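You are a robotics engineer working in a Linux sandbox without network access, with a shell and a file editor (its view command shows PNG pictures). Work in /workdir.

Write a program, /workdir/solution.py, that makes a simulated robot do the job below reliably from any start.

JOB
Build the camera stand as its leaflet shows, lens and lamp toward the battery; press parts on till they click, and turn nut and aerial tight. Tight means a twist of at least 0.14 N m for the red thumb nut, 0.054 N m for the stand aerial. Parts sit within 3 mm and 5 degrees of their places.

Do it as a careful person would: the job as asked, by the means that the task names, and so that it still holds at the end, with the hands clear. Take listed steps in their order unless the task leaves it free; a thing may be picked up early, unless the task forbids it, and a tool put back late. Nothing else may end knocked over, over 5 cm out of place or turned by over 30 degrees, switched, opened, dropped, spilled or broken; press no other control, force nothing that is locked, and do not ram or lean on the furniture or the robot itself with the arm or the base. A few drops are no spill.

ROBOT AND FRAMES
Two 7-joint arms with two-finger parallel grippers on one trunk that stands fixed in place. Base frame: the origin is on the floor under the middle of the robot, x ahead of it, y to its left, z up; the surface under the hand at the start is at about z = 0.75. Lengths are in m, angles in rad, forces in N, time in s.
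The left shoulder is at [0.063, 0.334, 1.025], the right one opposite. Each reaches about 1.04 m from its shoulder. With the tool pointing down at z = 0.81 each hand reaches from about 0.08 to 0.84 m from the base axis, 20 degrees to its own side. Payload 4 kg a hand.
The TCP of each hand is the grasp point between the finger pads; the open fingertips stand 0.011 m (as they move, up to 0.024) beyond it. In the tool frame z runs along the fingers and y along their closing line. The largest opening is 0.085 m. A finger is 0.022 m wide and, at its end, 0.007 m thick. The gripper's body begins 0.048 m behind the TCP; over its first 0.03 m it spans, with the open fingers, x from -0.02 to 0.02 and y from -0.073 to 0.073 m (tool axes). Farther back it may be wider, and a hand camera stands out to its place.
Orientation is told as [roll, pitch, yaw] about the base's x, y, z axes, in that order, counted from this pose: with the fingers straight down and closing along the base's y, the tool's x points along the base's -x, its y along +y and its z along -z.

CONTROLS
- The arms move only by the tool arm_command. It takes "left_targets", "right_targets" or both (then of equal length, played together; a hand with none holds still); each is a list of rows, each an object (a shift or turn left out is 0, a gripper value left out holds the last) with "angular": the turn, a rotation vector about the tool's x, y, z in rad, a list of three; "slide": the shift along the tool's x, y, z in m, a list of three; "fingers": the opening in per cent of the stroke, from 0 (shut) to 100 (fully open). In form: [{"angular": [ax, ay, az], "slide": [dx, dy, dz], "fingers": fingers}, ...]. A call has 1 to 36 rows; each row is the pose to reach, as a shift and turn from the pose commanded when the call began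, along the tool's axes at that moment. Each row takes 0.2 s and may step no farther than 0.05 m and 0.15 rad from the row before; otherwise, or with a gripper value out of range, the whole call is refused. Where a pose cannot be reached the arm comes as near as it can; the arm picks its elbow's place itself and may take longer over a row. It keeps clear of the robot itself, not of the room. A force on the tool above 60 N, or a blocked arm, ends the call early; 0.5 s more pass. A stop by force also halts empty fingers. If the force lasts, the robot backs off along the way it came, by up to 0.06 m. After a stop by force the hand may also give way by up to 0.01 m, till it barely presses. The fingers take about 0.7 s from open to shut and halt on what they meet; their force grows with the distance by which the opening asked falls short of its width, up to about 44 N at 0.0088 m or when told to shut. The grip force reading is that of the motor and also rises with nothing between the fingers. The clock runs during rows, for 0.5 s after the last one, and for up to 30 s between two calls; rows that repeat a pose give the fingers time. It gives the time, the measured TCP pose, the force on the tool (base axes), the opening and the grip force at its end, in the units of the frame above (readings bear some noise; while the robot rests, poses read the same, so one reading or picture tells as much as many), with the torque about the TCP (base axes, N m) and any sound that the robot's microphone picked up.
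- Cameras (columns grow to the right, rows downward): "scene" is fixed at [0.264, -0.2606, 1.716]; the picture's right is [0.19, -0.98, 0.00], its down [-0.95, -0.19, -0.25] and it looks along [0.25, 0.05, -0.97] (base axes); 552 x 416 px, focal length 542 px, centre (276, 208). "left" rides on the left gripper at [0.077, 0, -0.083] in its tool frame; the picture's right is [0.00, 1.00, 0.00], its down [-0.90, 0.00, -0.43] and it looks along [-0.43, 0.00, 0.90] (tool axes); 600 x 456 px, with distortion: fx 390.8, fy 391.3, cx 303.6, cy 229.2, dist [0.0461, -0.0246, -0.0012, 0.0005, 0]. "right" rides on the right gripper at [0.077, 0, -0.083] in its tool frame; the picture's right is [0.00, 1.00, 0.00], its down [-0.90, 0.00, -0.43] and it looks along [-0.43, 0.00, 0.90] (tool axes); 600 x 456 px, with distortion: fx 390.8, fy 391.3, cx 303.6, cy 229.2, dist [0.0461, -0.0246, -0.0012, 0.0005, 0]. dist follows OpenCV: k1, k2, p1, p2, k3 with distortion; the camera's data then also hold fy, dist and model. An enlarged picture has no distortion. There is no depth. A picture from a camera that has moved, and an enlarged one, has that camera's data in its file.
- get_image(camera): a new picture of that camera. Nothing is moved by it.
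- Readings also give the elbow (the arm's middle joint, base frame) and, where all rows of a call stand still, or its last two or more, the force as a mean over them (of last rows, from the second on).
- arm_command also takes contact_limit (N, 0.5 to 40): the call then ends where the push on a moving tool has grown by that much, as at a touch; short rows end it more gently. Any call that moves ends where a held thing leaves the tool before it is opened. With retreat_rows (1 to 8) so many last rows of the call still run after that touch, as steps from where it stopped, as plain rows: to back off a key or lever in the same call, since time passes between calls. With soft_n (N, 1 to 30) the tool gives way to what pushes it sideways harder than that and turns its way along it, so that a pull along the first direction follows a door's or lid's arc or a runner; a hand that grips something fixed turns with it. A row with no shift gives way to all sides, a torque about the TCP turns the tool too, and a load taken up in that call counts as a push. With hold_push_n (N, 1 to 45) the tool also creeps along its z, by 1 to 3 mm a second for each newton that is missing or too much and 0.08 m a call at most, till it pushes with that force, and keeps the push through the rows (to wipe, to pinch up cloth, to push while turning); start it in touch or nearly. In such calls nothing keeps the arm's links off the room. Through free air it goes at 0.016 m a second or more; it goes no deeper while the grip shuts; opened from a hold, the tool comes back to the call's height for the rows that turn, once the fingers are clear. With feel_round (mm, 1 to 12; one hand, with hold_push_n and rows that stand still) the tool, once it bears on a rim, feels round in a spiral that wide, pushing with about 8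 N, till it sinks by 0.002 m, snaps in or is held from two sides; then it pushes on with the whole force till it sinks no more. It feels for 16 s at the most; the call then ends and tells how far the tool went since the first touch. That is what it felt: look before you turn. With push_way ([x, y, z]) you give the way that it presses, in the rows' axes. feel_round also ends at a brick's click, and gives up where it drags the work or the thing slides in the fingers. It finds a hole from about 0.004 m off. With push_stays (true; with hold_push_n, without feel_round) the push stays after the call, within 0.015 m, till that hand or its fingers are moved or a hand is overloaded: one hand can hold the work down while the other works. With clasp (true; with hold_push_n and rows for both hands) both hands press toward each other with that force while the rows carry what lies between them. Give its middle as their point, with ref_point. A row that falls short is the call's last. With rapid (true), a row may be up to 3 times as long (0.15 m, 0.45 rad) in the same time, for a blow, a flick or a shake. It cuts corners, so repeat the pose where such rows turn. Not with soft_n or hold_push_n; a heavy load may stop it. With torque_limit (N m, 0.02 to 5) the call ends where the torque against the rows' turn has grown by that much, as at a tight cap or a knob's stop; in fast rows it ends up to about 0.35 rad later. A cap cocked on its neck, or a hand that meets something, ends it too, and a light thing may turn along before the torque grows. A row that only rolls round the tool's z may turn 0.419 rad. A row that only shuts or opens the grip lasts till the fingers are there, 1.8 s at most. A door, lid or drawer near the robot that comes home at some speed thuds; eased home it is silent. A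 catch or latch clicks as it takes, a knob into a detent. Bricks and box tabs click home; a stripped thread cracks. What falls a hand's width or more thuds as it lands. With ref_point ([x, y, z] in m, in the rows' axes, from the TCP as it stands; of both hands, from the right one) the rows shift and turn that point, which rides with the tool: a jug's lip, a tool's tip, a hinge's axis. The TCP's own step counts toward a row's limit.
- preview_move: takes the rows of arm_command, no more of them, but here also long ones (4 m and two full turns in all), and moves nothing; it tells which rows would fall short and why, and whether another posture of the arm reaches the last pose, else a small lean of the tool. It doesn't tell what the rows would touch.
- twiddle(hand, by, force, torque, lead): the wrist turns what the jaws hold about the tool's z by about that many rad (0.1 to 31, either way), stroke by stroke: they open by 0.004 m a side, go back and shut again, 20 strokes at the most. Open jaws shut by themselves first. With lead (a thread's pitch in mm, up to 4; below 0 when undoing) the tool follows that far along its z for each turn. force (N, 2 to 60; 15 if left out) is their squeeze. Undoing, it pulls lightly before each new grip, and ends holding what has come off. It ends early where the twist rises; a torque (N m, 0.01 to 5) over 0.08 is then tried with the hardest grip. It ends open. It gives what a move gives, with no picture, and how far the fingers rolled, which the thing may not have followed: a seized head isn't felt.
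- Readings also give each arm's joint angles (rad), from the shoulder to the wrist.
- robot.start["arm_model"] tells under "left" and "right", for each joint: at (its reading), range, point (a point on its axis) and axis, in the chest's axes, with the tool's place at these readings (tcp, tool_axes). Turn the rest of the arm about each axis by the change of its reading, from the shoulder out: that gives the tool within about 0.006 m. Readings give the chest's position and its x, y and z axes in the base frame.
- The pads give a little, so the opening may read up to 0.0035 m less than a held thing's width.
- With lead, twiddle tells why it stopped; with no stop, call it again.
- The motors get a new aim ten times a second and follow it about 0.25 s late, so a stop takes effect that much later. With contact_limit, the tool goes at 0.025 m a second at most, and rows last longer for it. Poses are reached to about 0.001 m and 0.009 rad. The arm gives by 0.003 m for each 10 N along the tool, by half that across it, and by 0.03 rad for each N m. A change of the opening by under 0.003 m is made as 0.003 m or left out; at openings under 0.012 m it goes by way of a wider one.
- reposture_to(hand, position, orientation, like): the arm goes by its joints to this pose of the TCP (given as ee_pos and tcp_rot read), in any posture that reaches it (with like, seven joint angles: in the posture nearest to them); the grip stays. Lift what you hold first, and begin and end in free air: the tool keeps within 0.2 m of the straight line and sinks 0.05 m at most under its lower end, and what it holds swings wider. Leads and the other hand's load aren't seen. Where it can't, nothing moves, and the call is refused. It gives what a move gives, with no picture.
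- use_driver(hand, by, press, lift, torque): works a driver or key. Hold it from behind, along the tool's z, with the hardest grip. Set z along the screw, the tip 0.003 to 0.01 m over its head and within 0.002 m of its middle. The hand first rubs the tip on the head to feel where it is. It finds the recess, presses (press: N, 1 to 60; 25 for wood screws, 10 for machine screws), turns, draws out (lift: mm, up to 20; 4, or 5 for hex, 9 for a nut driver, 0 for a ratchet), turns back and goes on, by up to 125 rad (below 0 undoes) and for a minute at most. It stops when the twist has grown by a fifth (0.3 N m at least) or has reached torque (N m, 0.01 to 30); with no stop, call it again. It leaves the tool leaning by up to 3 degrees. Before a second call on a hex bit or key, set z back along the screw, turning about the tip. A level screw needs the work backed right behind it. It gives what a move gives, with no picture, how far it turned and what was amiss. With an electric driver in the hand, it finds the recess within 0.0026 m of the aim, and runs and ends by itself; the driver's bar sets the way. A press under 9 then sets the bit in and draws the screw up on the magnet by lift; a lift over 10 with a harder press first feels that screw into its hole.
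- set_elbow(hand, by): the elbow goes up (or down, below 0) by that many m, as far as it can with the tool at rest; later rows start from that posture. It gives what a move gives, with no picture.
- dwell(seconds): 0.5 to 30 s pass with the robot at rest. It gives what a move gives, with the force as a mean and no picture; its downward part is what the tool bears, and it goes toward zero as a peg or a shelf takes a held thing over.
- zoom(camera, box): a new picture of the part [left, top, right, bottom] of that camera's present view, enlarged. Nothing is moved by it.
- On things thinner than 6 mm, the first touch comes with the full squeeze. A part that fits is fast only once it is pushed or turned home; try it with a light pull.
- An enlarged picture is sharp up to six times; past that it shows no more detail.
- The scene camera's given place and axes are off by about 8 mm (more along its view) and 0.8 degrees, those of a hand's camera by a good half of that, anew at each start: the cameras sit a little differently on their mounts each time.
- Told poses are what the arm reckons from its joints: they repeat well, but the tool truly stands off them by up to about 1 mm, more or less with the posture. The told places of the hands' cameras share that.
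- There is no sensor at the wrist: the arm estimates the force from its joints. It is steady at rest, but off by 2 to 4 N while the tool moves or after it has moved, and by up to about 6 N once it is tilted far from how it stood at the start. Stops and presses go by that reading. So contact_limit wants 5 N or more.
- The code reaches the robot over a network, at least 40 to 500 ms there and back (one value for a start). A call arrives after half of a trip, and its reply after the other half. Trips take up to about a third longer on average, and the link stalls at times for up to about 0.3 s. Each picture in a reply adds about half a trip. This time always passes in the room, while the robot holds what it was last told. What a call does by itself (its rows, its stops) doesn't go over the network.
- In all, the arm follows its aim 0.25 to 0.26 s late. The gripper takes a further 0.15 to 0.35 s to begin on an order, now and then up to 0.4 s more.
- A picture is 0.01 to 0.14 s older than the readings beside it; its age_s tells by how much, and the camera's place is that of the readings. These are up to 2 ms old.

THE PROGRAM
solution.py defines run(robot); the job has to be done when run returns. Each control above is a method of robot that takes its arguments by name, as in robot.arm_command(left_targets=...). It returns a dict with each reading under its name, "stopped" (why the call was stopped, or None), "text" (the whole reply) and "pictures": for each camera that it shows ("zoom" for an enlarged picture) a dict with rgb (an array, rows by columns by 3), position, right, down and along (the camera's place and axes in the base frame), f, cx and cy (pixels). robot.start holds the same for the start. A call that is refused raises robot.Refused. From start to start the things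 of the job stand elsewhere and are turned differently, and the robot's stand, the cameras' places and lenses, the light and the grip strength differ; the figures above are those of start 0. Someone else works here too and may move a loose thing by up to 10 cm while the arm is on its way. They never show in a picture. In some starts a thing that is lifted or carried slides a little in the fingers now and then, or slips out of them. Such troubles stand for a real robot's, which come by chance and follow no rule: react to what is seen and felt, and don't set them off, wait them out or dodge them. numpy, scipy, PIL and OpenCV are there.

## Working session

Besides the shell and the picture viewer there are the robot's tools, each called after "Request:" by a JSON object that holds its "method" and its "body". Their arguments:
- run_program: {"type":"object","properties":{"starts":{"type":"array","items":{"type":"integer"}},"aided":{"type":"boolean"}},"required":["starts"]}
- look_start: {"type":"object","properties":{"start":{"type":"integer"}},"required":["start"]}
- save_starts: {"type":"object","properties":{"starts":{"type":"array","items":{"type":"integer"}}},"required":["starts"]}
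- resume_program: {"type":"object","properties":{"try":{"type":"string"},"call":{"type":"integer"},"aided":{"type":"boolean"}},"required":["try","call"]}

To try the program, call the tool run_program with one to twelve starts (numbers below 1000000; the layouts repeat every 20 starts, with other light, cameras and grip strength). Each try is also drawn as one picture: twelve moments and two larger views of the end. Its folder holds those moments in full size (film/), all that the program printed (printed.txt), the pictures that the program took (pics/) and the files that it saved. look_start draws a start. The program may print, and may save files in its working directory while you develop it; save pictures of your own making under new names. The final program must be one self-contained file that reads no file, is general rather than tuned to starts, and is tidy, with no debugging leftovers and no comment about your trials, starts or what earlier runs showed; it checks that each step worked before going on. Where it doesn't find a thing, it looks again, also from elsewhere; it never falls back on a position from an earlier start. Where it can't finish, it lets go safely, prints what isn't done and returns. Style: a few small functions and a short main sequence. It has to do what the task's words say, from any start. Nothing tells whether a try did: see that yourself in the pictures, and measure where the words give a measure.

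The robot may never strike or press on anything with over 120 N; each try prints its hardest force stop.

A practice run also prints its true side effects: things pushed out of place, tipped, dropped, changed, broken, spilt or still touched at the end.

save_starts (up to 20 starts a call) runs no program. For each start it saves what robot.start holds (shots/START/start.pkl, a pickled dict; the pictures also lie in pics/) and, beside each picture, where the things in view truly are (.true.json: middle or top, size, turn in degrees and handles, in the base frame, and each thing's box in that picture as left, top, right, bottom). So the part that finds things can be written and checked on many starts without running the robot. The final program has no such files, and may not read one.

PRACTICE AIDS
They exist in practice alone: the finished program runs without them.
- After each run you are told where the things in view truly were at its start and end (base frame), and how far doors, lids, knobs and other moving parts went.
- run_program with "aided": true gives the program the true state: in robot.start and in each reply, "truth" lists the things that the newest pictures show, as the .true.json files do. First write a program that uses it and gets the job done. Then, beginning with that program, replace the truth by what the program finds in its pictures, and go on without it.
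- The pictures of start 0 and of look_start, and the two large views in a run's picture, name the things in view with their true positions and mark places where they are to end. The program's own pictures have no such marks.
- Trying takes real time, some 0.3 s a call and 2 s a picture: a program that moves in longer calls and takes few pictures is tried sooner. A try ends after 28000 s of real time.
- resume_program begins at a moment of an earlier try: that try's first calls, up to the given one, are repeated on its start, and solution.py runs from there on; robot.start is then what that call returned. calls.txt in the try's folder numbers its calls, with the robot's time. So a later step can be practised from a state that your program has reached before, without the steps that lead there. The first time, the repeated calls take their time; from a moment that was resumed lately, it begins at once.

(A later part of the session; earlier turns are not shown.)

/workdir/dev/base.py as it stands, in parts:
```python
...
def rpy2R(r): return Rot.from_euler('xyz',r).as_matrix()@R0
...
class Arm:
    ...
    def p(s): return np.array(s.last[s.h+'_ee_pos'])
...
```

View /workdir/tmp/a.png

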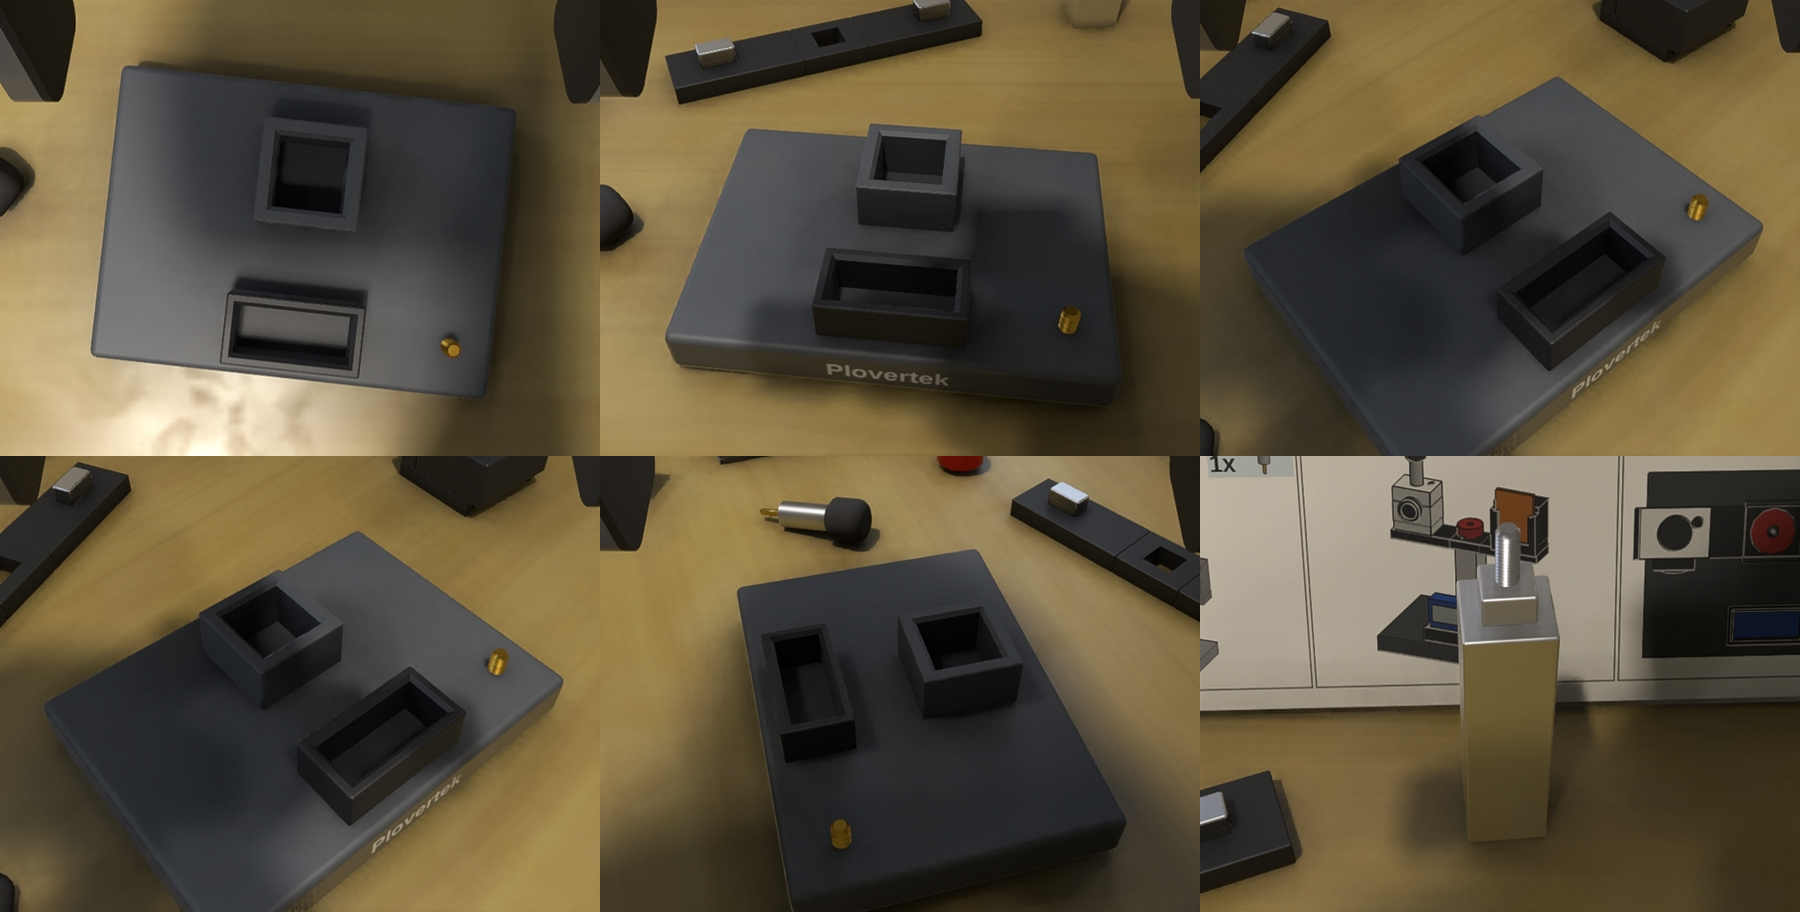

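View /workdir/tmp/b.png

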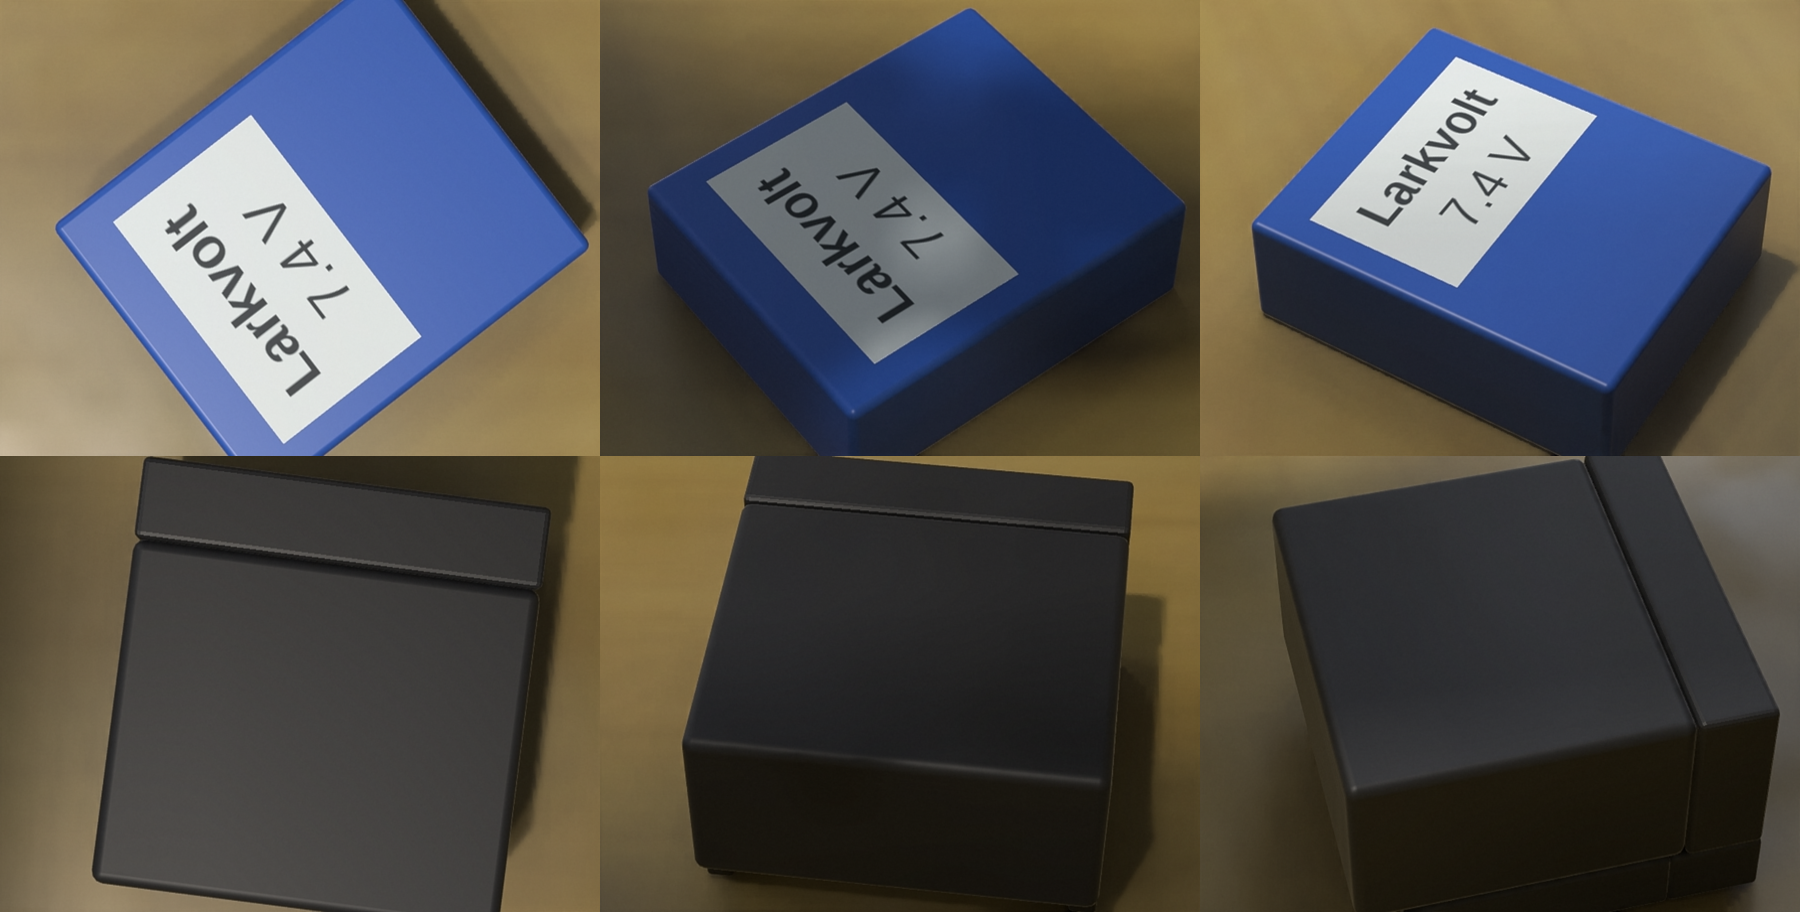

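View /workdir/tmp/c.png

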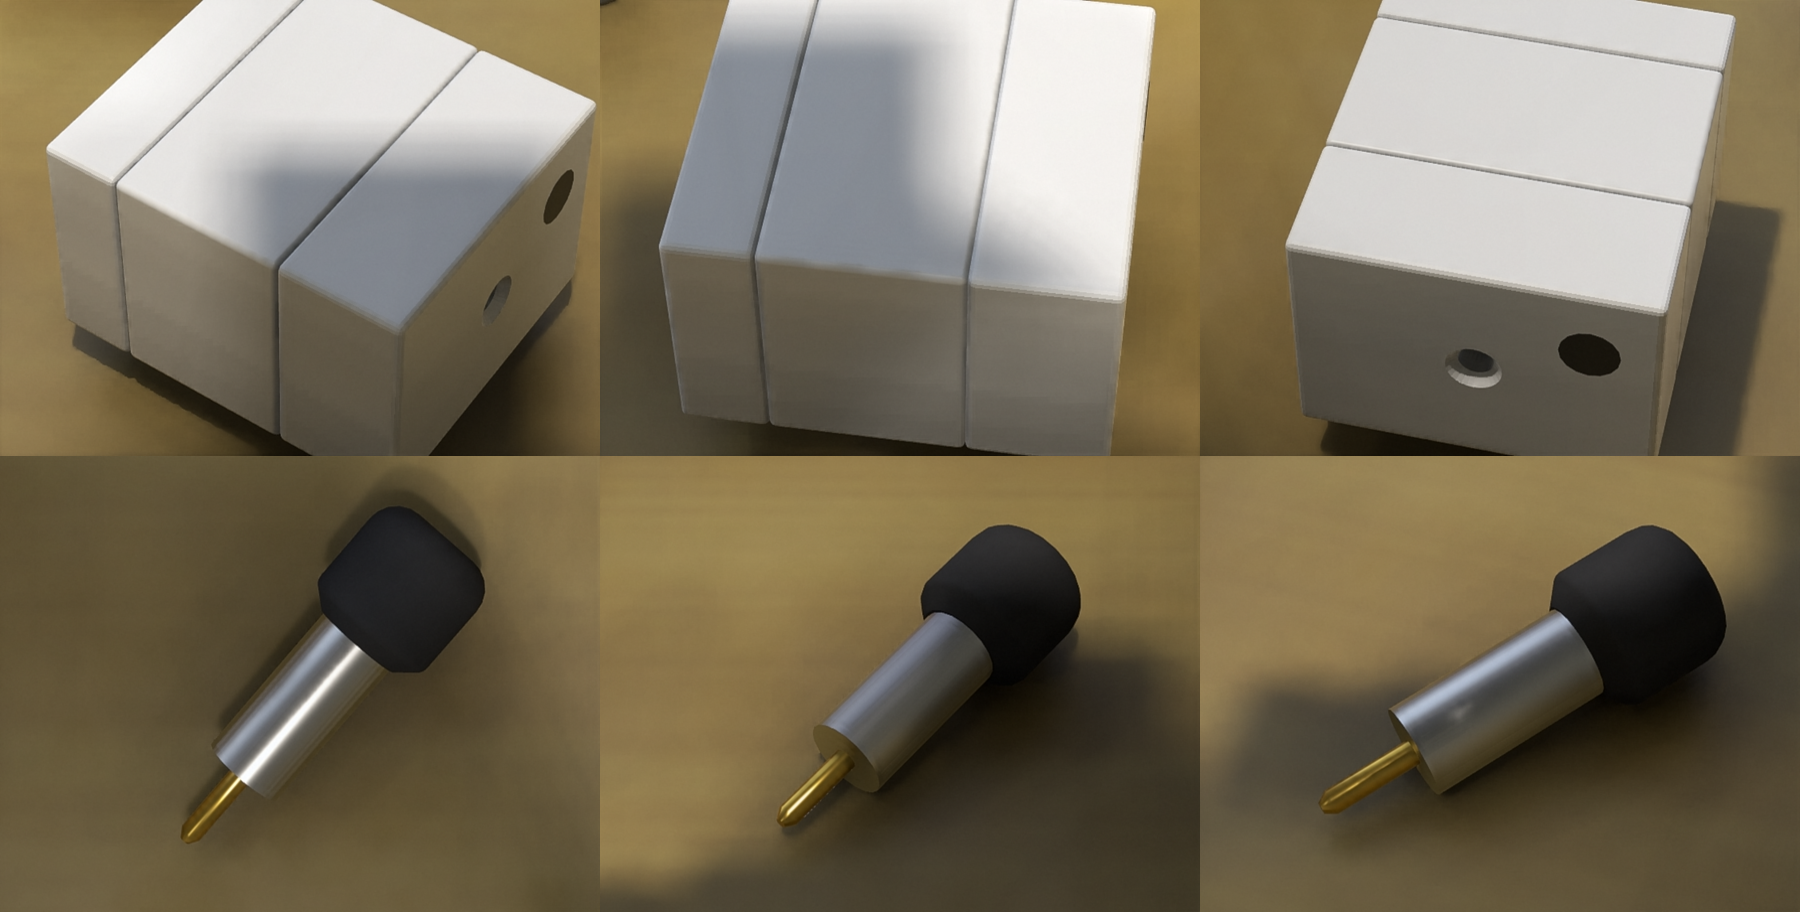

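View /workdir/tmp/d.png

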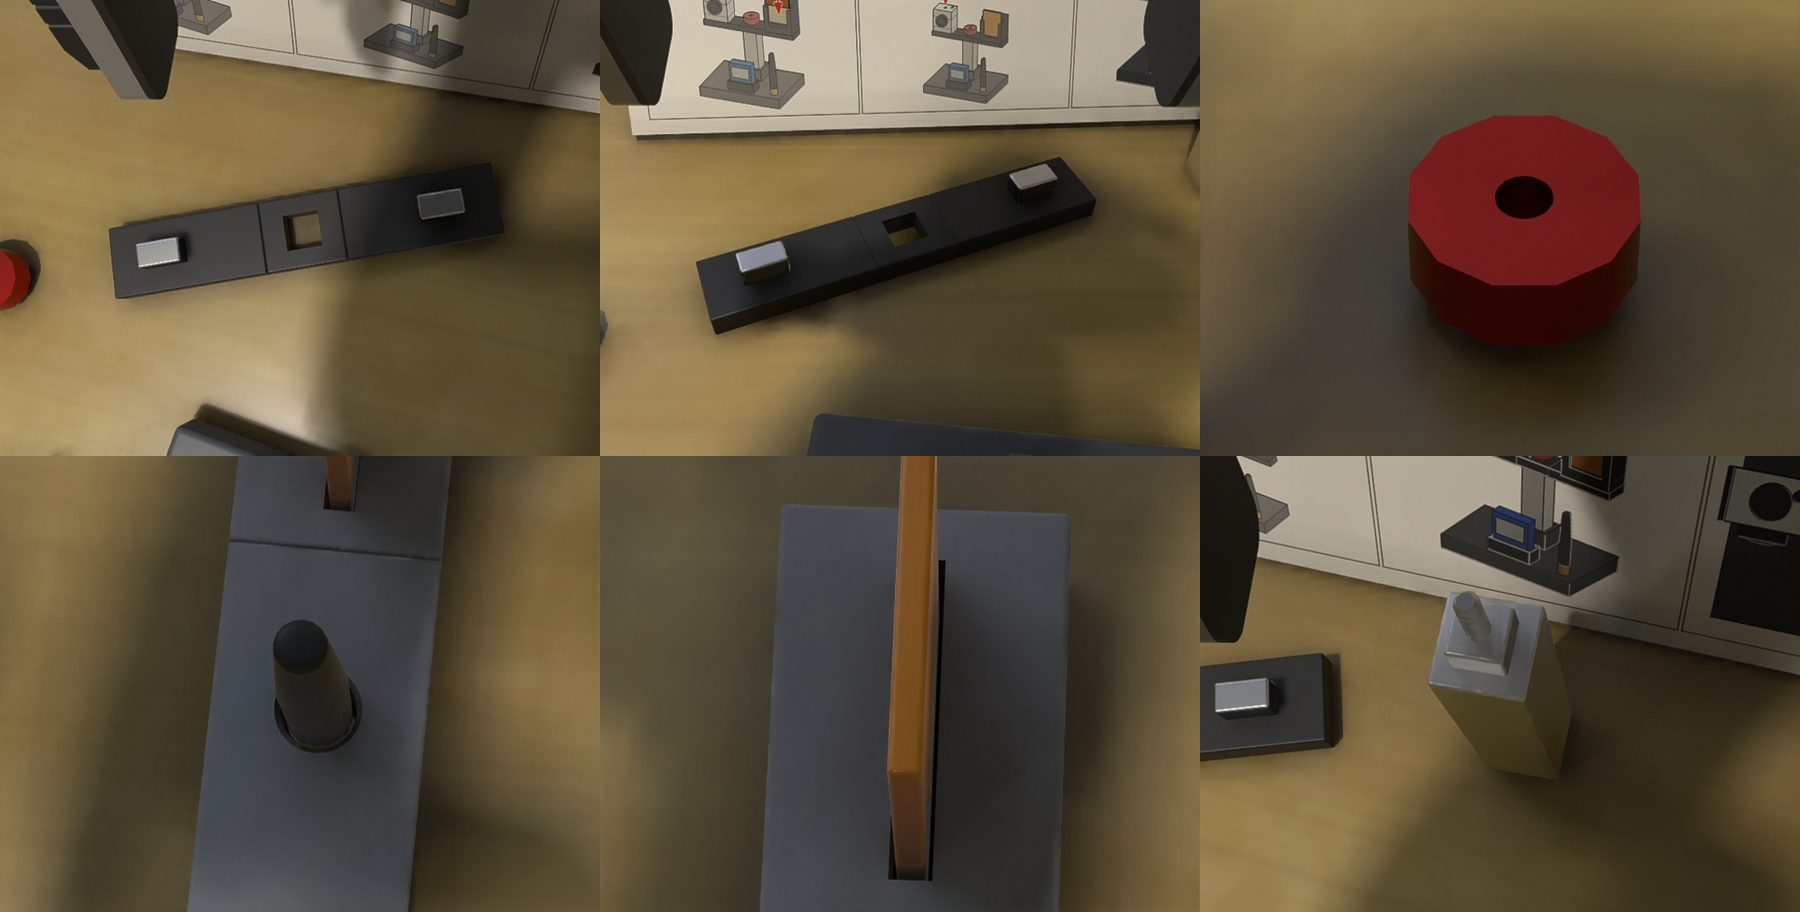

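Request:
{"method": "save_starts", "body": {"starts": [20,21,22,23,24,25,40,41,62,63,104,205]}}

```text
shots/20: start.pkl, pics/000_scene.true.json, pics/000_right.true.json, pics/000_left.true.json
shots/21: start.pkl, pics/000_scene.true.json, pics/000_right.true.json, pics/000_left.true.json
shots/22: start.pkl, pics/000_scene.true.json, pics/000_right.true.json, pics/000_left.true.json
shots/23: start.pkl, pics/000_scene.true.json, pics/000_right.true.json, pics/000_left.true.json
shots/24: start.pkl, pics/000_scene.true.json, pics/000_right.true.json, pics/000_left.true.json
shots/25: start.pkl, pics/000_scene.true.json, pics/000_right.true.json, pics/000_left.true.json
shots/40: start.pkl, pics/000_scene.true.json, pics/000_right.true.json, pics/000_left.true.json
shots/41: start.pkl, pics/000_scene.true.json, pics/000_right.true.json, pics/000_left.true.json
shots/62: start.pkl, pics/000_scene.true.json, pics/000_right.true.json, pics/000_left.true.json
shots/63: start.pkl, pics/000_scene.true.json, pics/000_right.true.json, pics/000_left.true.json
shots/104: start.pkl, pics/000_scene.true.json, pics/000_right.true.json, pics/000_left.true.json
shots/205: start.pkl, pics/000_scene.true.json, pics/000_right.true.json, pics/000_left.true.json
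```

```bash
cd /workdir; python3 - <<'E'
import pickle,numpy as np,sys,glob,json
sys.path.insert(0,'dev')
from base import *
from PIL import Image
np.set_printoptions(precision=4,suppress=True,linewidth=200)
ids=sorted(int(p.split('/')[1]) for p in glob.glob('shots/*'))
ims=[]
for i in ids:
    d=pickle.load(open(f'shots/{i}/start.pkl','rb')); p=d['pictures']['right']
    R=rpy2R(d['right_tcp_rot'])
    if i%3==0 or i>19: print(i,R.T@(p['position']-d['right_ee_pos']),R.T@p['along'],R.T@p['right'],p['f'],p.get('fy'),p['cx'],p['cy'],p.get('dist'),p['rgb'].shape, d['right_joint angles'][6])
    ims.append(cv2.resize(p['rgb'],(300,228),interpolation=cv2.INTER_AREA))
ims=ims[:30]
Image.fromarray(np.vstack([np.hstack(ims[i:i+6]) for i in range(0,30,6)])).save('tmp/a.png')
for i in (0,20,40):
    print([(t['name'],t['centre'],t['yaw']) for t in json.load(open(f'shots/{i}/pics/000_scene.true.json'))['things']][:4])
E
```

```text
0 [ 0.0775 -0.0007 -0.0836] [-0.4301  0.0007  0.9028] [ 0.0011  1.     -0.0003] 390.8 391.3 303.6 229.2 [ 0.0461 -0.0246 -0.0012  0.0005  0.    ] (456, 600, 3) -2.475
3 [ 0.0776 -0.001  -0.0833] [-0.4296 -0.0001  0.903 ] [-0.0005  1.     -0.0002] 390.8 391.3 303.6 229.2 [ 0.0461 -0.0246 -0.0012  0.0005  0.    ] (456, 600, 3) -2.562
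6 [ 0.0773 -0.0009 -0.0837] [-0.4304 -0.0003  0.9027] [-0.0004  1.      0.0002] 390.8 391.3 303.6 229.2 [ 0.0461 -0.0246 -0.0012  0.0005  0.    ] (456, 600, 3) -2.639
9 [ 0.0776 -0.0009 -0.0833] [-0.4288  0.0008  0.9034] [-0.0004  1.     -0.0012] 390.8 391.3 303.6 229.2 [ 0.0461 -0.0246 -0.0012  0.0005  0.    ] (456, 600, 3) -2.33
12 [ 0.0772 -0.0005 -0.0835] [-0.4314 -0.0019  0.9022] [0.0005 1.     0.0024] 390.8 391.3 303.6 229.2 [ 0.0461 -0.0246 -0.0012  0.0005  0.    ] (456, 600, 3) -2.641
15 [ 0.0776 -0.0009 -0.0834] [-0.4313 -0.0007  0.9022] [-0.0016  1.      0.    ] 390.8 391.3 303.6 229.2 [ 0.0461 -0.0246 -0.0012  0.0005  0.    ] (456, 600, 3) -2.571
18 [ 0.0773 -0.001  -0.0834] [-0.4318  0.0024  0.9019] [-0.0001  1.     -0.0028] 390.8 391.3 303.6 229.2 [ 0.0461 -0.0246 -0.0012  0.0005  0.    ] (456, 600, 3) -2.395
20 [ 0.0774 -0.0008 -0.0833] [-0.4321 -0.0017  0.9018] [-0.001   1.      0.0015] 390.8 391.3 303.6 229.2 [ 0.0461 -0.0246 -0.0012  0.0005  0.    ] (456, 600, 3) -2.464
21 [ 0.0774 -0.001  -0.0835] [-0.4292  0.0024  0.9032] [ 0.0012  1.     -0.002 ] 390.8 391.3 303.6 229.2 [ 0.0461 -0.0246 -0.0012  0.0005  0.    ] (456, 600, 3) -2.389
22 [ 0.0775 -0.0008 -0.0836] [-0.4312  0.      0.9023] [0.0002 1.     0.0001] 390.8 391.3 303.6 229.2 [ 0.0461 -0.0246 -0.0012  0.0005  0.    ] (456, 600, 3) -2.613
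23 [ 0.0774 -0.0009 -0.0835] [-0.4298 -0.0014  0.9029] [-0.0001  1.      0.0015] 390.8 391.3 303.6 229.2 [ 0.0461 -0.0246 -0.0012  0.0005  0.    ] (456, 600, 3) 2.545
24 [ 0.0775 -0.0011 -0.0835] [-0.4304  0.0009  0.9027] [-0.0013  1.     -0.0016] 390.8 391.3 303.6 229.2 [ 0.0461 -0.0246 -0.0012  0.0005  0.    ] (456, 600, 3) -2.655
25 [ 0.0776 -0.0008 -0.0834] [-0.4292 -0.0012  0.9032] [-0.0008  1.      0.0009] 390.8 391.3 303.6 229.2 [ 0.0461 -0.0246 -0.0012  0.0005  0.    ] (456, 600, 3) -2.421
40 [ 0.0776 -0.0008 -0.0835] [-0.4285 -0.0016  0.9036] [0.0005 1.     0.002 ] 390.8 391.3 303.6 229.2 [ 0.0461 -0.0246 -0.0012  0.0005  0.    ] (456, 600, 3) -2.442
41 [ 0.0772 -0.0009 -0.0836] [-0.4296 -0.0007  0.9031] [0.0008 1.     0.0012] 390.8 391.3 303.6 229.2 [ 0.0461 -0.0246 -0.0012  0.0005  0.    ] (456, 600, 3) -2.608
62 [ 0.0772 -0.0007 -0.0834] [-0.4301  0.0004  0.9027] [ 0.0002  1.     -0.0003] 390.8 391.3 303.6 229.2 [ 0.0461 -0.0246 -0.0012  0.0005  0.    ] (456, 600, 3) -2.498
63 [ 0.0777 -0.001  -0.0832] [-0.43   -0.0005  0.9028] [-0.0002  1.      0.0006] 390.8 391.3 303.6 229.2 [ 0.0461 -0.0246 -0.0012  0.0005  0.    ] (456, 600, 3) -2.653
104 [ 0.0772 -0.0009 -0.0834] [-0.4282  0.0006  0.9037] [-0.0003  1.     -0.0008] 390.8 391.3 303.6 229.2 [ 0.0461 -0.0246 -0.0012  0.0005  0.    ] (456, 600, 3) 2.487
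205 [ 0.0777 -0.0011 -0.0835] [-0.4309  0.001   0.9024] [ 0.0013  1.     -0.0005] 390.8 391.3 303.6 229.2 [ 0.0461 -0.0246 -0.0012  0.0005  0.    ] (456, 600, 3) -2.429
[('stand foot', [0.495, -0.308, 0.77], -96.0), ('stand bridge', [0.641, -0.268, 0.759], -68.0), ('lamp filter', [0.615, -0.075, 0.781], 0.0), ('stand battery', [0.359, -0.415, 0.758], -142.0)]
[('stand foot', [0.495, -0.308, 0.77], -96.0), ('stand bridge', [0.641, -0.268, 0.759], -68.0), ('lamp filter', [0.615, -0.075, 0.781], 0.0), ('stand battery', [0.359, -0.415, 0.758], -142.0)]
[('stand foot', [0.495, -0.308, 0.77], -96.0), ('stand bridge', [0.641, -0.268, 0.759], -68.0), ('stand battery', [0.359, -0.415, 0.758], -142.0), ('stand aerial', [0.555, -0.075, 0.791], -90.0)]
```

View /workdir/tmp/a.png

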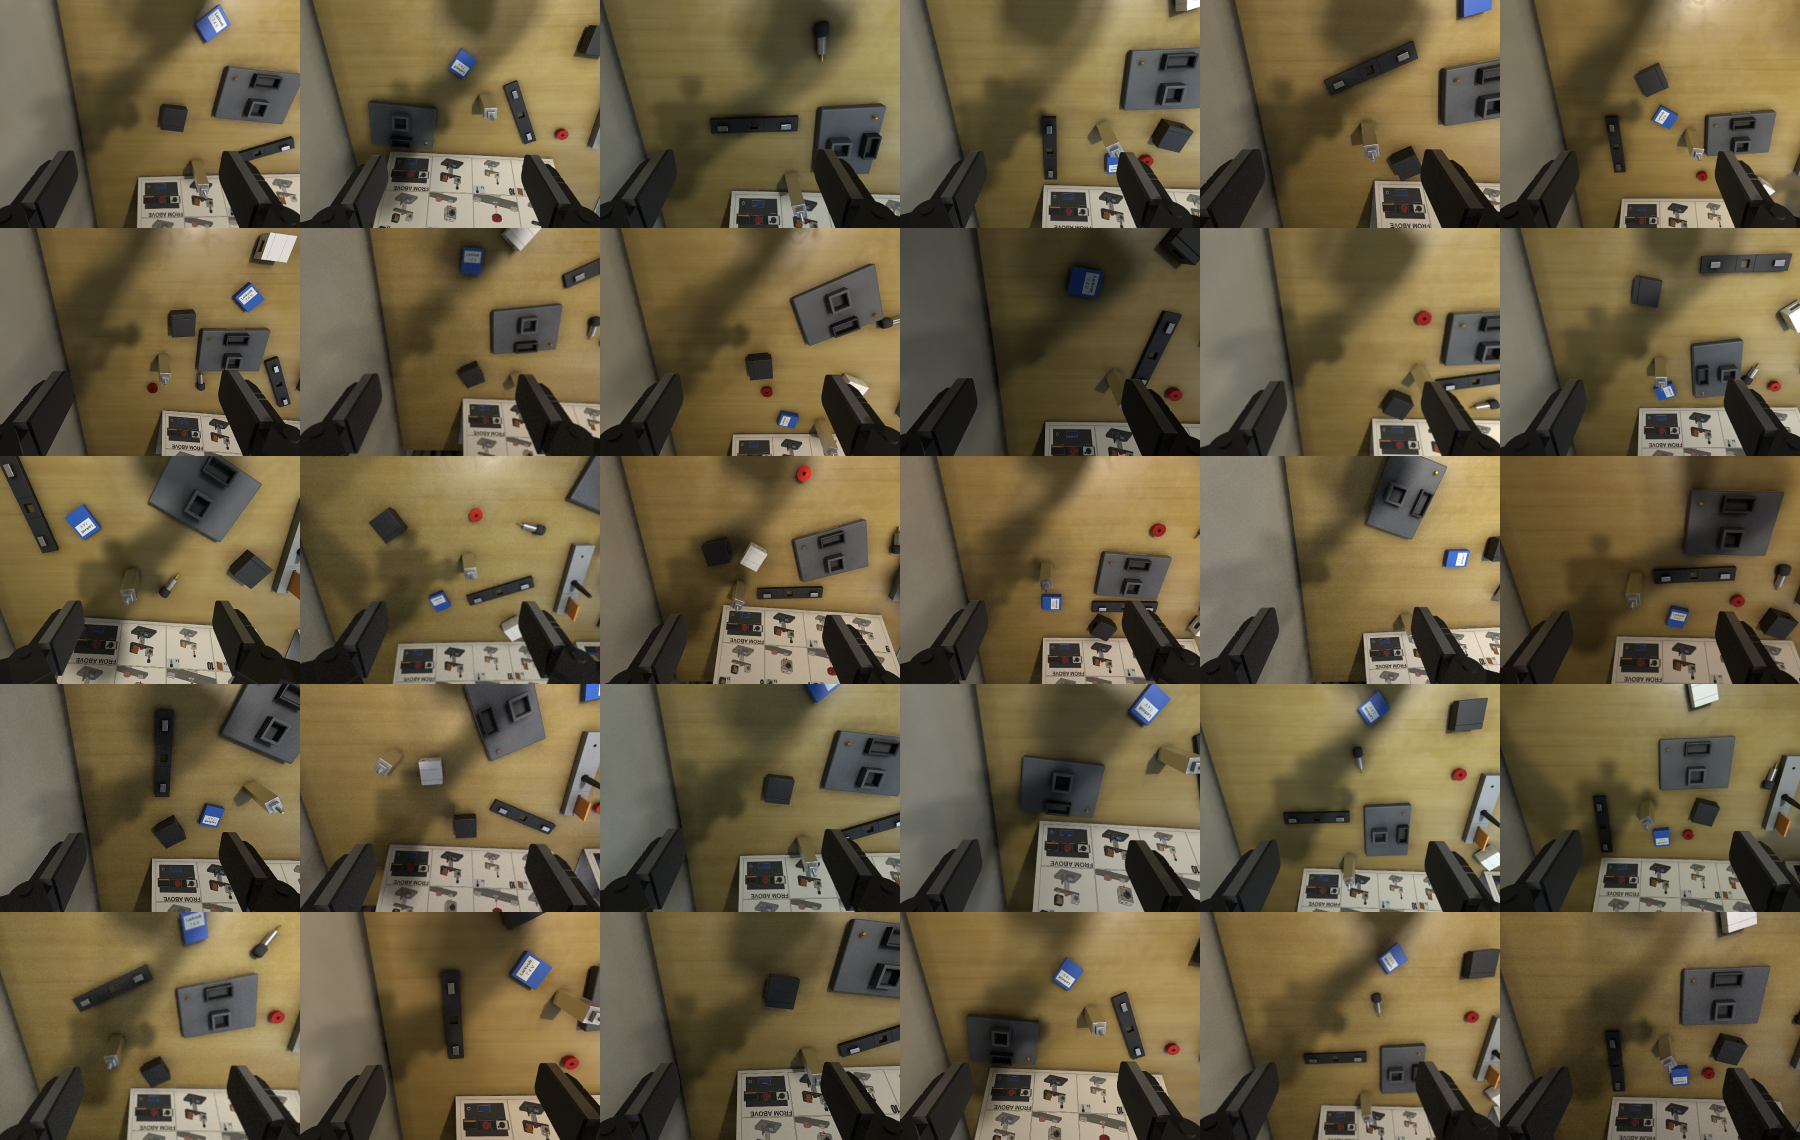

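```bash
cd /workdir; cat > dev/kin.py <<'E'
import numpy as np, cv2, pickle
from scipy.spatial.transform import Rotation as Rot
np.set_printoptions(precision=4,suppress=True,linewidth=200)
def pose(xyz=(0,0,0), turn=(0,0,0)):
    T=np.eye(4); T[:3,:3]=cv2.Rodrigues(np.array(turn,float))[0]; T[:3,3]=xyz; return T
def rx(a): return pose(turn=(a,0,0))
def ry(a): return pose(turn=(0,a,0))
def rz(a): return pose(turn=(0,0,a))
inv=np.linalg.inv
DOWN=ry(np.pi)
def rotvec(T): return Rot.from_matrix(T[:3,:3]).as_rotvec()
class Kin:
    def __init__(s,start,hand):
        m=start['arm_model'][hand]; c=np.array(start['chest position'])
        s.at=np.array(m['at']); s.lo,s.hi=np.array(m['range']).T
        s.pt=np.array(m['point'])+c; s.ax=np.array(m['axis']); s.ax/=np.linalg.norm(s.ax,axis=1)[:,None]
        s.home=pose(np.array(m['tcp'])+c); s.home[:3,:3]=Rot.from_matrix(np.array(m['tool_axes']).T).as_matrix()
    def fk(s,q):
        T=np.eye(4); P=[];A=[]
        for p,a,d in zip(s.pt,s.ax,q-s.at):
            P.append(T[:3,:3]@p+T[:3,3]);A.append(T[:3,:3]@a)
            S=pose(turn=a*d); S[:3,3]=p-S[:3,:3]@p; T=T@S
        return T@s.home,np.array(P),np.array(A)
    def ik(s,T,q0=None,ref=np.array([0.3,0.5,0.5,1.5,0,1.2,0])):
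        q=np.array(ref if q0 is None else q0,float)
        F=s.fk(q)[0]; D=inv(F)@T; q[6]+=np.arctan2(D[1,0]-D[0,1],D[0,0]+D[1,1])*np.sign(s.fk(q)[2][6]@F[:3,2])
        for it in range(40):
            F,P,A=s.fk(q); e=np.r_[T[:3,3]-F[:3,3],0.3*rotvec(T@inv(F))]
            J=np.vstack([np.cross(A,F[:3,3]-P).T,0.3*A.T])
            Ji=J.T@inv(J@J.T+1e-4*np.eye(6))
            g=-(q-ref)*np.array([0.05,0.3,0.2,0,0.05,0,0]); g[5]-=2*max(0,q[5]-1.7)
            d=Ji@e+(np.eye(7)-Ji@J)@g*(it<30)
            q+=d*min(1,0.4/np.abs(d).max()); q[:6]=np.clip(q[:6],s.lo[:6],s.hi[:6])
        q[6]=(q[6]+np.pi)%(2*np.pi)-np.pi
        return q,np.linalg.norm(e),min((q-s.lo).min(),(s.hi-q).min())
class Hand:
    def __init__(s,robot,hand):
        s.r=robot;s.h=hand;s.last=robot.start;s.k=Kin(robot.start,hand)
    @property
    def T(s):
        T=pose(s.last[s.h+'_ee_pos'],Rot.from_euler('xyz',s.last[s.h+'_tcp_rot']).as_rotvec()); return T@DOWN
    @property
    def q(s): return np.array(s.last[s.h+'_joint angles'])
    def cmd(s,rows,**k):
        s.last=s.r.arm_command(**{s.h+'_targets':rows},**k); return s.last
    def rows(s,T,f=None,step=0.045,astep=0.14,still=0):
        D=inv(s.T)@T; d=D[:3,3]; a=rotvec(D)
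        n=int(max(1,np.ceil(np.linalg.norm(d)/step),np.ceil(np.linalg.norm(a)/astep)))
        rows=[{'slide':(d*min(i,n)/n).tolist(),'angular':(a*min(i,n)/n).tolist()} for i in range(1,n+1+still)]
        if f is not None:
            for r in rows: r['fingers']=f
        return rows
    def go(s,T,f=None,step=0.045,astep=0.14,still=1,**k):
        return s.cmd(s.rows(T,f,step,astep,still),**k)
    def repost(s,T,q=None):
        if q is None: q=s.k.ik(T)[0]
        s.last=s.r.reposture_to(hand=s.h,position=T[:3,3].tolist(),orientation=Rot.from_matrix((T@DOWN)[:3,:3]).as_euler('xyz').tolist(),like=q.tolist()); return s.last
    def err(s,T):
        D=inv(s.T)@T; return np.round(np.r_[D[:3,3],rotvec(D)]*1000,1)
MOUNT=pose((0.0775,-0.0009,-0.0835))@ry(-0.4445)@rz(np.pi/2)
def campose(p):
    T=pose(p['position']); T[:3,:3]=Rot.from_matrix(np.array([p['right'],p['down'],p['along']]).T).as_matrix(); return T
E
python3 - <<'E'
import sys,time; sys.path.insert(0,'/workdir/dev')
from kin import *
d=pickle.load(open('/workdir/shots/0/start.pkl','rb'))
k=Kin(d,'right'); print(MOUNT)
print(k.fk(np.array([0.44, 0.168, 0.475, 2.011, -0.183, 0.442, -2.993]))[0][:3,3])
t=time.time()
for p in [(0.3,-0.3,0.77),(0.5,-0.3,0.77),(0.7,-0.1,0.77),(0.7,-0.1,0.95),(0.7,-0.1,1.0),(0.3,0,0.77),(0.3,0,1.0),(0.6,-0.58,0.77),(0.6,-0.58,1.05)]:
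    print(p,*k.ik(pose(p)@DOWN))
print(time.time()-t)
for yaw in range(0,360,45):
  print(yaw,[(round(k.ik(pose((0.45,-0.3,0.77))@rz(np.radians(yaw))@ry(np.radians(t))@DOWN)[2],2)) for t in (-60,-45,-30,0,30,45,60)])
E
cat dev/kin.py > solution.py; cat >> solution.py <<'E'
def run(robot):
    a=Hand(robot,'right'); l=Hand(robot,'left')
    r=l.go(pose((0.35,0.45,1.1))@DOWN); print(r['t'],l.err(pose((0.35,0.45,1.1))@DOWN),l.q)
    for p,yaw,t in [((0.45,-0.3,1.0),0,0),((0.55,-0.1,0.98),3,0),((0.4,-0.5,0.98),1.5,0),((0.45,-0.3,0.95),1.5,-1.0),((0.45,-0.3,0.95),1.5,0.5),((0.45,-0.3,0.95),4.5,0.0)]:
        T=pose(p)@rz(yaw)@ry(t)@DOWN; q=a.k.ik(T)
        r=a.repost(T,q[0]); print('repost',r['t'],a.err(T),q[0],a.q)
        for i in range(3):
            r=a.go(T); pic=robot.get_image(camera='right')['pictures']['right']
            D=inv(a.T@MOUNT)@campose(pic)
            print('   go',r['t'],a.err(T),D[:3,3]*1000,rotvec(D)*1000,r['right_ft_force'],r['right_torque'])
    print(r['text'][-400:])
    r=robot.preview_move(right_targets=[{'angular':[0,0,-2.5]}]); print(r)
    r=robot.preview_move(right_targets=[{'slide':[0,0,0.1]}]); print(r)
    for i in range(6):
        T=a.T@pose((0.0004,0,0)); r=a.go(T); print(a.err(T))
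    for f in (0,50,20,100):
        r=a.cmd([{'fingers':f}]); print(r['t'],r['right_gripper_width'],r['right_finger_force']); robot.get_image(camera='right')
E
```

```text
[[ 0.     -0.9028 -0.43    0.0775]
 [ 1.      0.      0.     -0.0009]
 [ 0.     -0.43    0.9028 -0.0835]
 [ 0.      0.      0.      1.    ]]
[ 0.55   -0.3193  0.9998]
(0.3, -0.3, 0.77) [ 0.1968  0.5112  0.1031  2.5196 -0.4199  0.1238 -2.8313] 2.387086071294265e-16 0.011141445978481546
(0.5, -0.3, 0.77) [ 0.2939  0.7217  0.3386  1.8819 -0.3966  0.6042 -2.845 ] 6.094446311913409e-16 0.20932182532228127
(0.7, -0.1, 0.77) [ 0.4516  1.1706  0.3361  0.7822 -0.3284  1.2278  2.9395] 4.2537070071260943e-16 0.1148238265797854
(0.7, -0.1, 0.95) [ 0.4178  1.0606  0.389   0.4321 -0.3393  1.6764  2.8843] 8.387398653845187e-16 0.17000790004781852
(0.7, -0.1, 1.0) [ 0.3434  1.1698  0.3821  0.0349 -0.383   1.9744  2.796 ] 0.018176905030917588 0.0
(0.3, 0, 0.77) [ 1.1089  0.6695  0.242   1.9924 -0.3071  0.5144  2.4933] 2.7344118359873774e-16 0.5383274988234297
(0.3, 0, 1.0) [ 1.1946  0.2848  0.3349  1.6885 -0.0998  1.1853  2.307 ] 3.1944226134507875e-16 0.7472908338456303
(0.6, -0.58, 0.77) [-0.2468  0.9738  0.3789  1.2698 -0.3805  0.9678 -2.4514] 4.195611960700728e-16 0.602931578686912
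(0.6, -0.58, 1.05) [-0.266   0.7461  0.4649  0.7824 -0.3106  1.6641 -2.5524] 2.8102095235843635e-16 0.37790209975077294
0.0768589973449707
0 [np.float64(0.0), np.float64(0.0), np.float64(0.0), np.float64(0.25), np.float64(0.11), np.float64(0.08), np.float64(-0.02)]
45 [np.float64(0.09), np.float64(0.1), np.float64(0.17), np.float64(0.48), np.float64(0.51), np.float64(0.44), np.float64(0.33)]
90 [np.float64(0.62), np.float64(0.61), np.float64(0.53), np.float64(0.48), np.float64(0.6), np.float64(0.6), np.float64(0.46)]
135 [np.float64(0.3), np.float64(0.55), np.float64(0.86), np.float64(0.48), np.float64(0.21), np.float64(0.16), np.float64(0.2)]
180 [np.float64(0.07), np.float64(0.41), np.float64(0.77), np.float64(0.48), np.float64(0.0), np.float64(0.0), np.float64(0.0)]
225 [np.float64(0.33), np.float64(0.64), np.float64(0.92), np.float64(0.48), np.float64(0.17), np.float64(0.1), np.float64(0.09)]
270 [np.float64(0.86), np.float64(0.72), np.float64(0.6), np.float64(0.48), np.float64(0.28), np.float64(0.12), np.float64(0.03)]
315 [np.float64(0.2), np.float64(0.16), np.float64(0.21), np.float64(0.37), np.float64(0.08), np.float64(0.06), np.float64(0.12)]
```

Request:
{"method": "run_program", "body": {"starts": [0]}}

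```text
start 0: the program ran to its end; ended at 72 s after 59 calls; force stops 0; side effects: none; picture: runs/008_start0/film.png
truly, at the start (base frame, m): stand foot middle [0.495, -0.308, 0.77], turned -96.0 degrees; stand bridge middle [0.641, -0.268, 0.759], turned -68.0 degrees; lamp filter middle [0.615, -0.075, 0.781], turned 0.0 degrees; stand battery middle [0.359, -0.415, 0.758], turned -142.0 degrees; stand aerial middle [0.555, -0.075, 0.791], turned -90.0 degrees; stand column middle [0.678, -0.412, 0.805], turned -85.0 degrees; red thumb nut middle [0.593, -0.142, 0.757], turned -15.0 degrees; stand camera middle [0.397, -0.103, 0.768], turned -34.0 degrees; stand lamp middle [0.541, -0.476, 0.766], turned -97.0 degrees; plug-in microphone middle [0.497, -0.174, 0.758], turned -171.0 degrees; thumb nut middle [0.46, 0.05, 0.757], turned -90.0 degrees; pack cover middle [0.48, 0.2, 0.754], turned -90.0 degrees; contact board middle [0.605, 0.05, 0.754], turned 0.0 degrees; pack base middle [0.565, 0.2, 0.8], turned -90.0 degrees; battery cell middle [0.69, 0.119, 0.786], turned -90.0 degrees; battery cell middle [0.69, 0.152, 0.786], turned -90.0 degrees
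truly, at the end (base frame, m): stand foot middle [0.495, -0.308, 0.77], turned -96.0 degrees; stand bridge middle [0.641, -0.268, 0.759], turned -68.0 degrees; lamp filter middle [0.615, -0.075, 0.781], turned 0.0 degrees; stand battery middle [0.359, -0.415, 0.758], turned -142.0 degrees; stand aerial middle [0.555, -0.075, 0.791], turned -90.0 degrees; stand column middle [0.678, -0.412, 0.805], turned -85.0 degrees; red thumb nut middle [0.593, -0.142, 0.757], turned -15.0 degrees; stand camera middle [0.397, -0.103, 0.768], turned -34.0 degrees; stand lamp middle [0.541, -0.476, 0.766], turned -97.0 degrees; plug-in microphone middle [0.497, -0.174, 0.758], turned -171.0 degrees; camera stand leaflet middle [0.811, -0.345, 0.883], turned -88.0 degrees; thumb nut middle [0.46, 0.05, 0.757], turned -90.0 degrees; contact board middle [0.605, 0.05, 0.754], turned 0.0 degrees; cell spacer middle [0.605, 0.35, 0.755], turned 0.0 degrees; pack cover middle [0.48, 0.2, 0.754], turned -90.0 degrees
post 31.8 [ 0.1 -0.3  0.3  1.  -3.   3.3] [-0.234   0.656   0.4755  1.8783 -0.9966  1.5908 -0.4219] [-0.257  0.648  0.44   1.874 -0.983  1.573 -0.435]
   go 32.8 [-0.1  0.2 -0.1 -4.7  5.  -4.3] [-0.0494  0.0687  0.0653] [-0.0046  2.564  -0.6362] [-1.8, 0.2, 0.5] [-0.11, -0.05, 0.04]
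   go 34.0 [ 0.1  0.3 -0.   1.  -3.   3.3] [-0.3137  0.2347 -0.2114] [ 0.6343  2.5669 -0.1643] [-2.6, -0.6, 0.9] [0.0, -0.22, -0.13]
   go 35.2 [ 0.   0.2 -0.   3.  -3.   3.3] [-0.1394  0.2485 -0.1145] [ 0.447   0.6808 -0.7122] [-2.7, -0.6, 0.9] [0.0, -0.22, -0.14]
repost 40.9 [ 0.2 -0.1 -0.1  2.6 -3.   4.4] [ 0.74    0.4687  0.465   1.755   0.2828  1.1663 -2.08  ] [ 0.745  0.473  0.473  1.752  0.279  1.169 -2.072]
   go 41.9 [ 0.1 -0.1 -0.2 -6.5  1.   0.9] [-0.0462  0.2305 -0.4039] [ 0.7751  0.6495 -0.54  ] [-1.0, 1.7, 0.1] [-0.24, -0.22, 0.21]
   go 43.1 [ 0.  -0.1 -0.3 -1.2  1.  -7. ] [-0.0057  0.3197 -0.4094] [ 0.9314 -0.0654 -1.1445] [-1.4, 1.2, -0.4] [-0.23, -0.3, 0.17]
   go 44.4 [-0.4 -0.   0.7  6.9 -2.  -3.5] [-0.0541  0.0866 -0.0207] [ 0.3665 -0.5048 -1.7289] [-1.6, 1.6, 1.1] [-0.11, -0.32, 0.14]
repost 55.6 [-0.1  0.1  0.3 -2.   2.  -3.8] [ 0.4431  0.3151  0.481   1.8442 -0.1688  1.0227  1.4646] [ 0.428  0.314  0.457  1.84  -0.159  1.026  1.447]
   go 56.6 [-0.   0.3  0.2  5.  -2.   5.2] [ 0.263  -0.161   0.0904] [-1.1957  0.5295  0.2552] [-1.4, 1.4, 0.6] [-0.25, -0.13, 0.0]
   go 57.8 [-0.   0.   0.  -4.   2.  -3.8] [-0.012  -0.0797  0.1257] [-1.1696  1.7226  0.0639] [-1.1, 0.0, 0.1] [-0.01, -0.17, 0.01]
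   go 59.0 [ 0.   0.1 -0.  -3.   2.   5.2] [ 0.1989 -0.3413 -0.0009] [-0.9196  0.6609  0.0199] [-1.5, 0.1, 0.3] [-0.01, -0.26, 0.01]
8]
right_ft_force: [-1.5, 0.1, 0.3]
right_torque: [-0.01, -0.26, 0.01]
right_gripper_width: 0.0853
right_finger_force: 0.2
right_joint angles: [0.424, 0.314, 0.454, 1.84, -0.157, 1.026, 1.456]
right_elbow: [0.1839, -0.281, 1.4241]
right joints allow a turn about the tool's z of: [5.585, -1.745]
chest position: [0.0001, 0.0001, 1.0251]
chest axes: [[1.0, 0.0, 0.0], [0.0, 1.0, 0.0], [0.0, 0.0, 1.0]]
{'stopped': None, 'text': 'every row is in reach', 'every row is in reach': '', 'pictures': {}}
{'stopped': None, 'text': 'every row is in reach', 'every row is in reach': '', 'pictures': {}}
[ 0.4 -0.   0.  -0.   0.  -0. ]
[-0.2 -0.8 -0.1 -0.   0.  -0. ]
[-0.6  0.3 -0.2 -0.   0.  -0. ]
[ 0.5 -0.  -0.  -0.   0.  -0. ]
[ 0.4 -0.1  0.  -0.   0.  -0. ]
[-0.4  0.6  0.1 -0.   0.  -0. ]
67.4 0.0 34.4
69.0 0.0425 0.0
70.4 0.0173 0.1
72.2 0.0853 0.2
```

```bash
cd /workdir; head -13 runs/008_start0/printed.txt; ls runs/008_start0/pics | tail -8; python3 -c "
import numpy as np,glob
from PIL import Image
f=sorted(glob.glob('runs/008_start0/pics/*right.png'))[-4:]
ims=[np.array(Image.open(x)) for x in f]
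Image.fromarray(np.vstack([np.hstack(ims[:2]),np.hstack(ims[2:])])).save('tmp/a.png')"
```

```text
4.1 [-0.6 -0.  -1.   0.   0.   2. ] [ 1.398 -0.443  1.279  1.712  0.422  1.566  2.988]
repost 6.6 [-0.2 -0.5 -0.4  0.  -2.   0. ] [ 0.4562  0.2546  0.4865  1.7438 -0.128   1.1747 -3.075 ] [ 0.473  0.257  0.506  1.744 -0.133  1.176 -3.07 ]
   go 7.7 [ 0.1  0.1 -0.1  0.  -2.   0. ] [ 0.2    -0.0366  0.154 ] [-1.5581  0.1357 -0.8758] [-0.6, 1.1, 0.4] [-0.16, -0.16, 0.15]
   go 8.9 [ 0.1  0.  -0.1  0.  -2.   0. ] [ 0.1    -0.0366  0.154 ] [-1.6484  0.2023 -0.9495] [-0.8, 1.1, 0.4] [-0.16, -0.19, 0.15]
   go 10.0 [-0.2 -0.1  1.   2.   7.   0. ] [-0.2333  0.1875  0.261 ] [-1.4137 -0.1057 -0.944 ] [-0.3, 0.0, 0.1] [-0.05, -0.07, 0.08]
repost 18.7 [-0.2 -0.2  0.4  2.   0.  -3. ] [ 0.6549  0.6144  0.401   1.2475 -0.2341  1.3248 -0.4049] [ 0.661  0.616  0.412  1.244 -0.239  1.328 -0.405]
   go 19.7 [-0.1 -0.1  0.3  2.  -0.   4. ] [-0.0981 -0.2425  0.1036] [ 0.6556  0.3584 -1.9735] [-1.6, 1.3, -0.3] [-0.22, -0.27, 0.08]
   go 20.9 [ 0.1  0.5 -0.9 -5.   2.  -1. ] [-0.0516 -0.0144  0.1578] [ 0.5447  1.3332 -1.0204] [-1.3, 0.5, 0.0] [0.02, -0.27, 0.21]
   go 22.1 [ 0.1 -0.3  0.3  5.   0.   0. ] [ 0.0678 -0.0401  0.0859] [ 0.5311  0.1667 -0.4309] [-0.1, 0.6, 0.1] [-0.04, -0.11, 0.14]
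repost 25.0 [-0.2 -0.2  0.3  0.   2.   5. ] [-0.0064  0.2592  0.5807  1.8211 -0.1578  1.1075 -0.9988] [-0.012  0.26   0.576  1.819 -0.157  1.112 -0.995]
   go 26.0 [-0.2  0.2 -0.6  2.   2.  -4. ] [0.0769 0.1405 0.2258] [ 0.6736 -0.1884 -1.7292] [0.8, 1.6, -1.0] [-0.16, 0.18, 0.03]
   go 27.2 [-0.1  0.3  0.3  2.   2.  -4. ] [ 0.3692  0.1597 -0.097 ] [ 0.4707 -0.09   -2.0767] [0.0, 0.4, -1.0] [-0.1, 0.03, -0.01]
   go 28.4 [ 0.7 -0.1  0.1 -0.  -6.   4. ] [ 0.0442 -0.3088  0.1462] [-1.4507  0.522  -1.7998] [-0.6, 0.3, 0.3] [-0.1, -0.09, 0.04]
061_right.json
061_right.png
063_right.json
063_right.png
065_right.json
065_right.png
067_right.json
067_right.png
```

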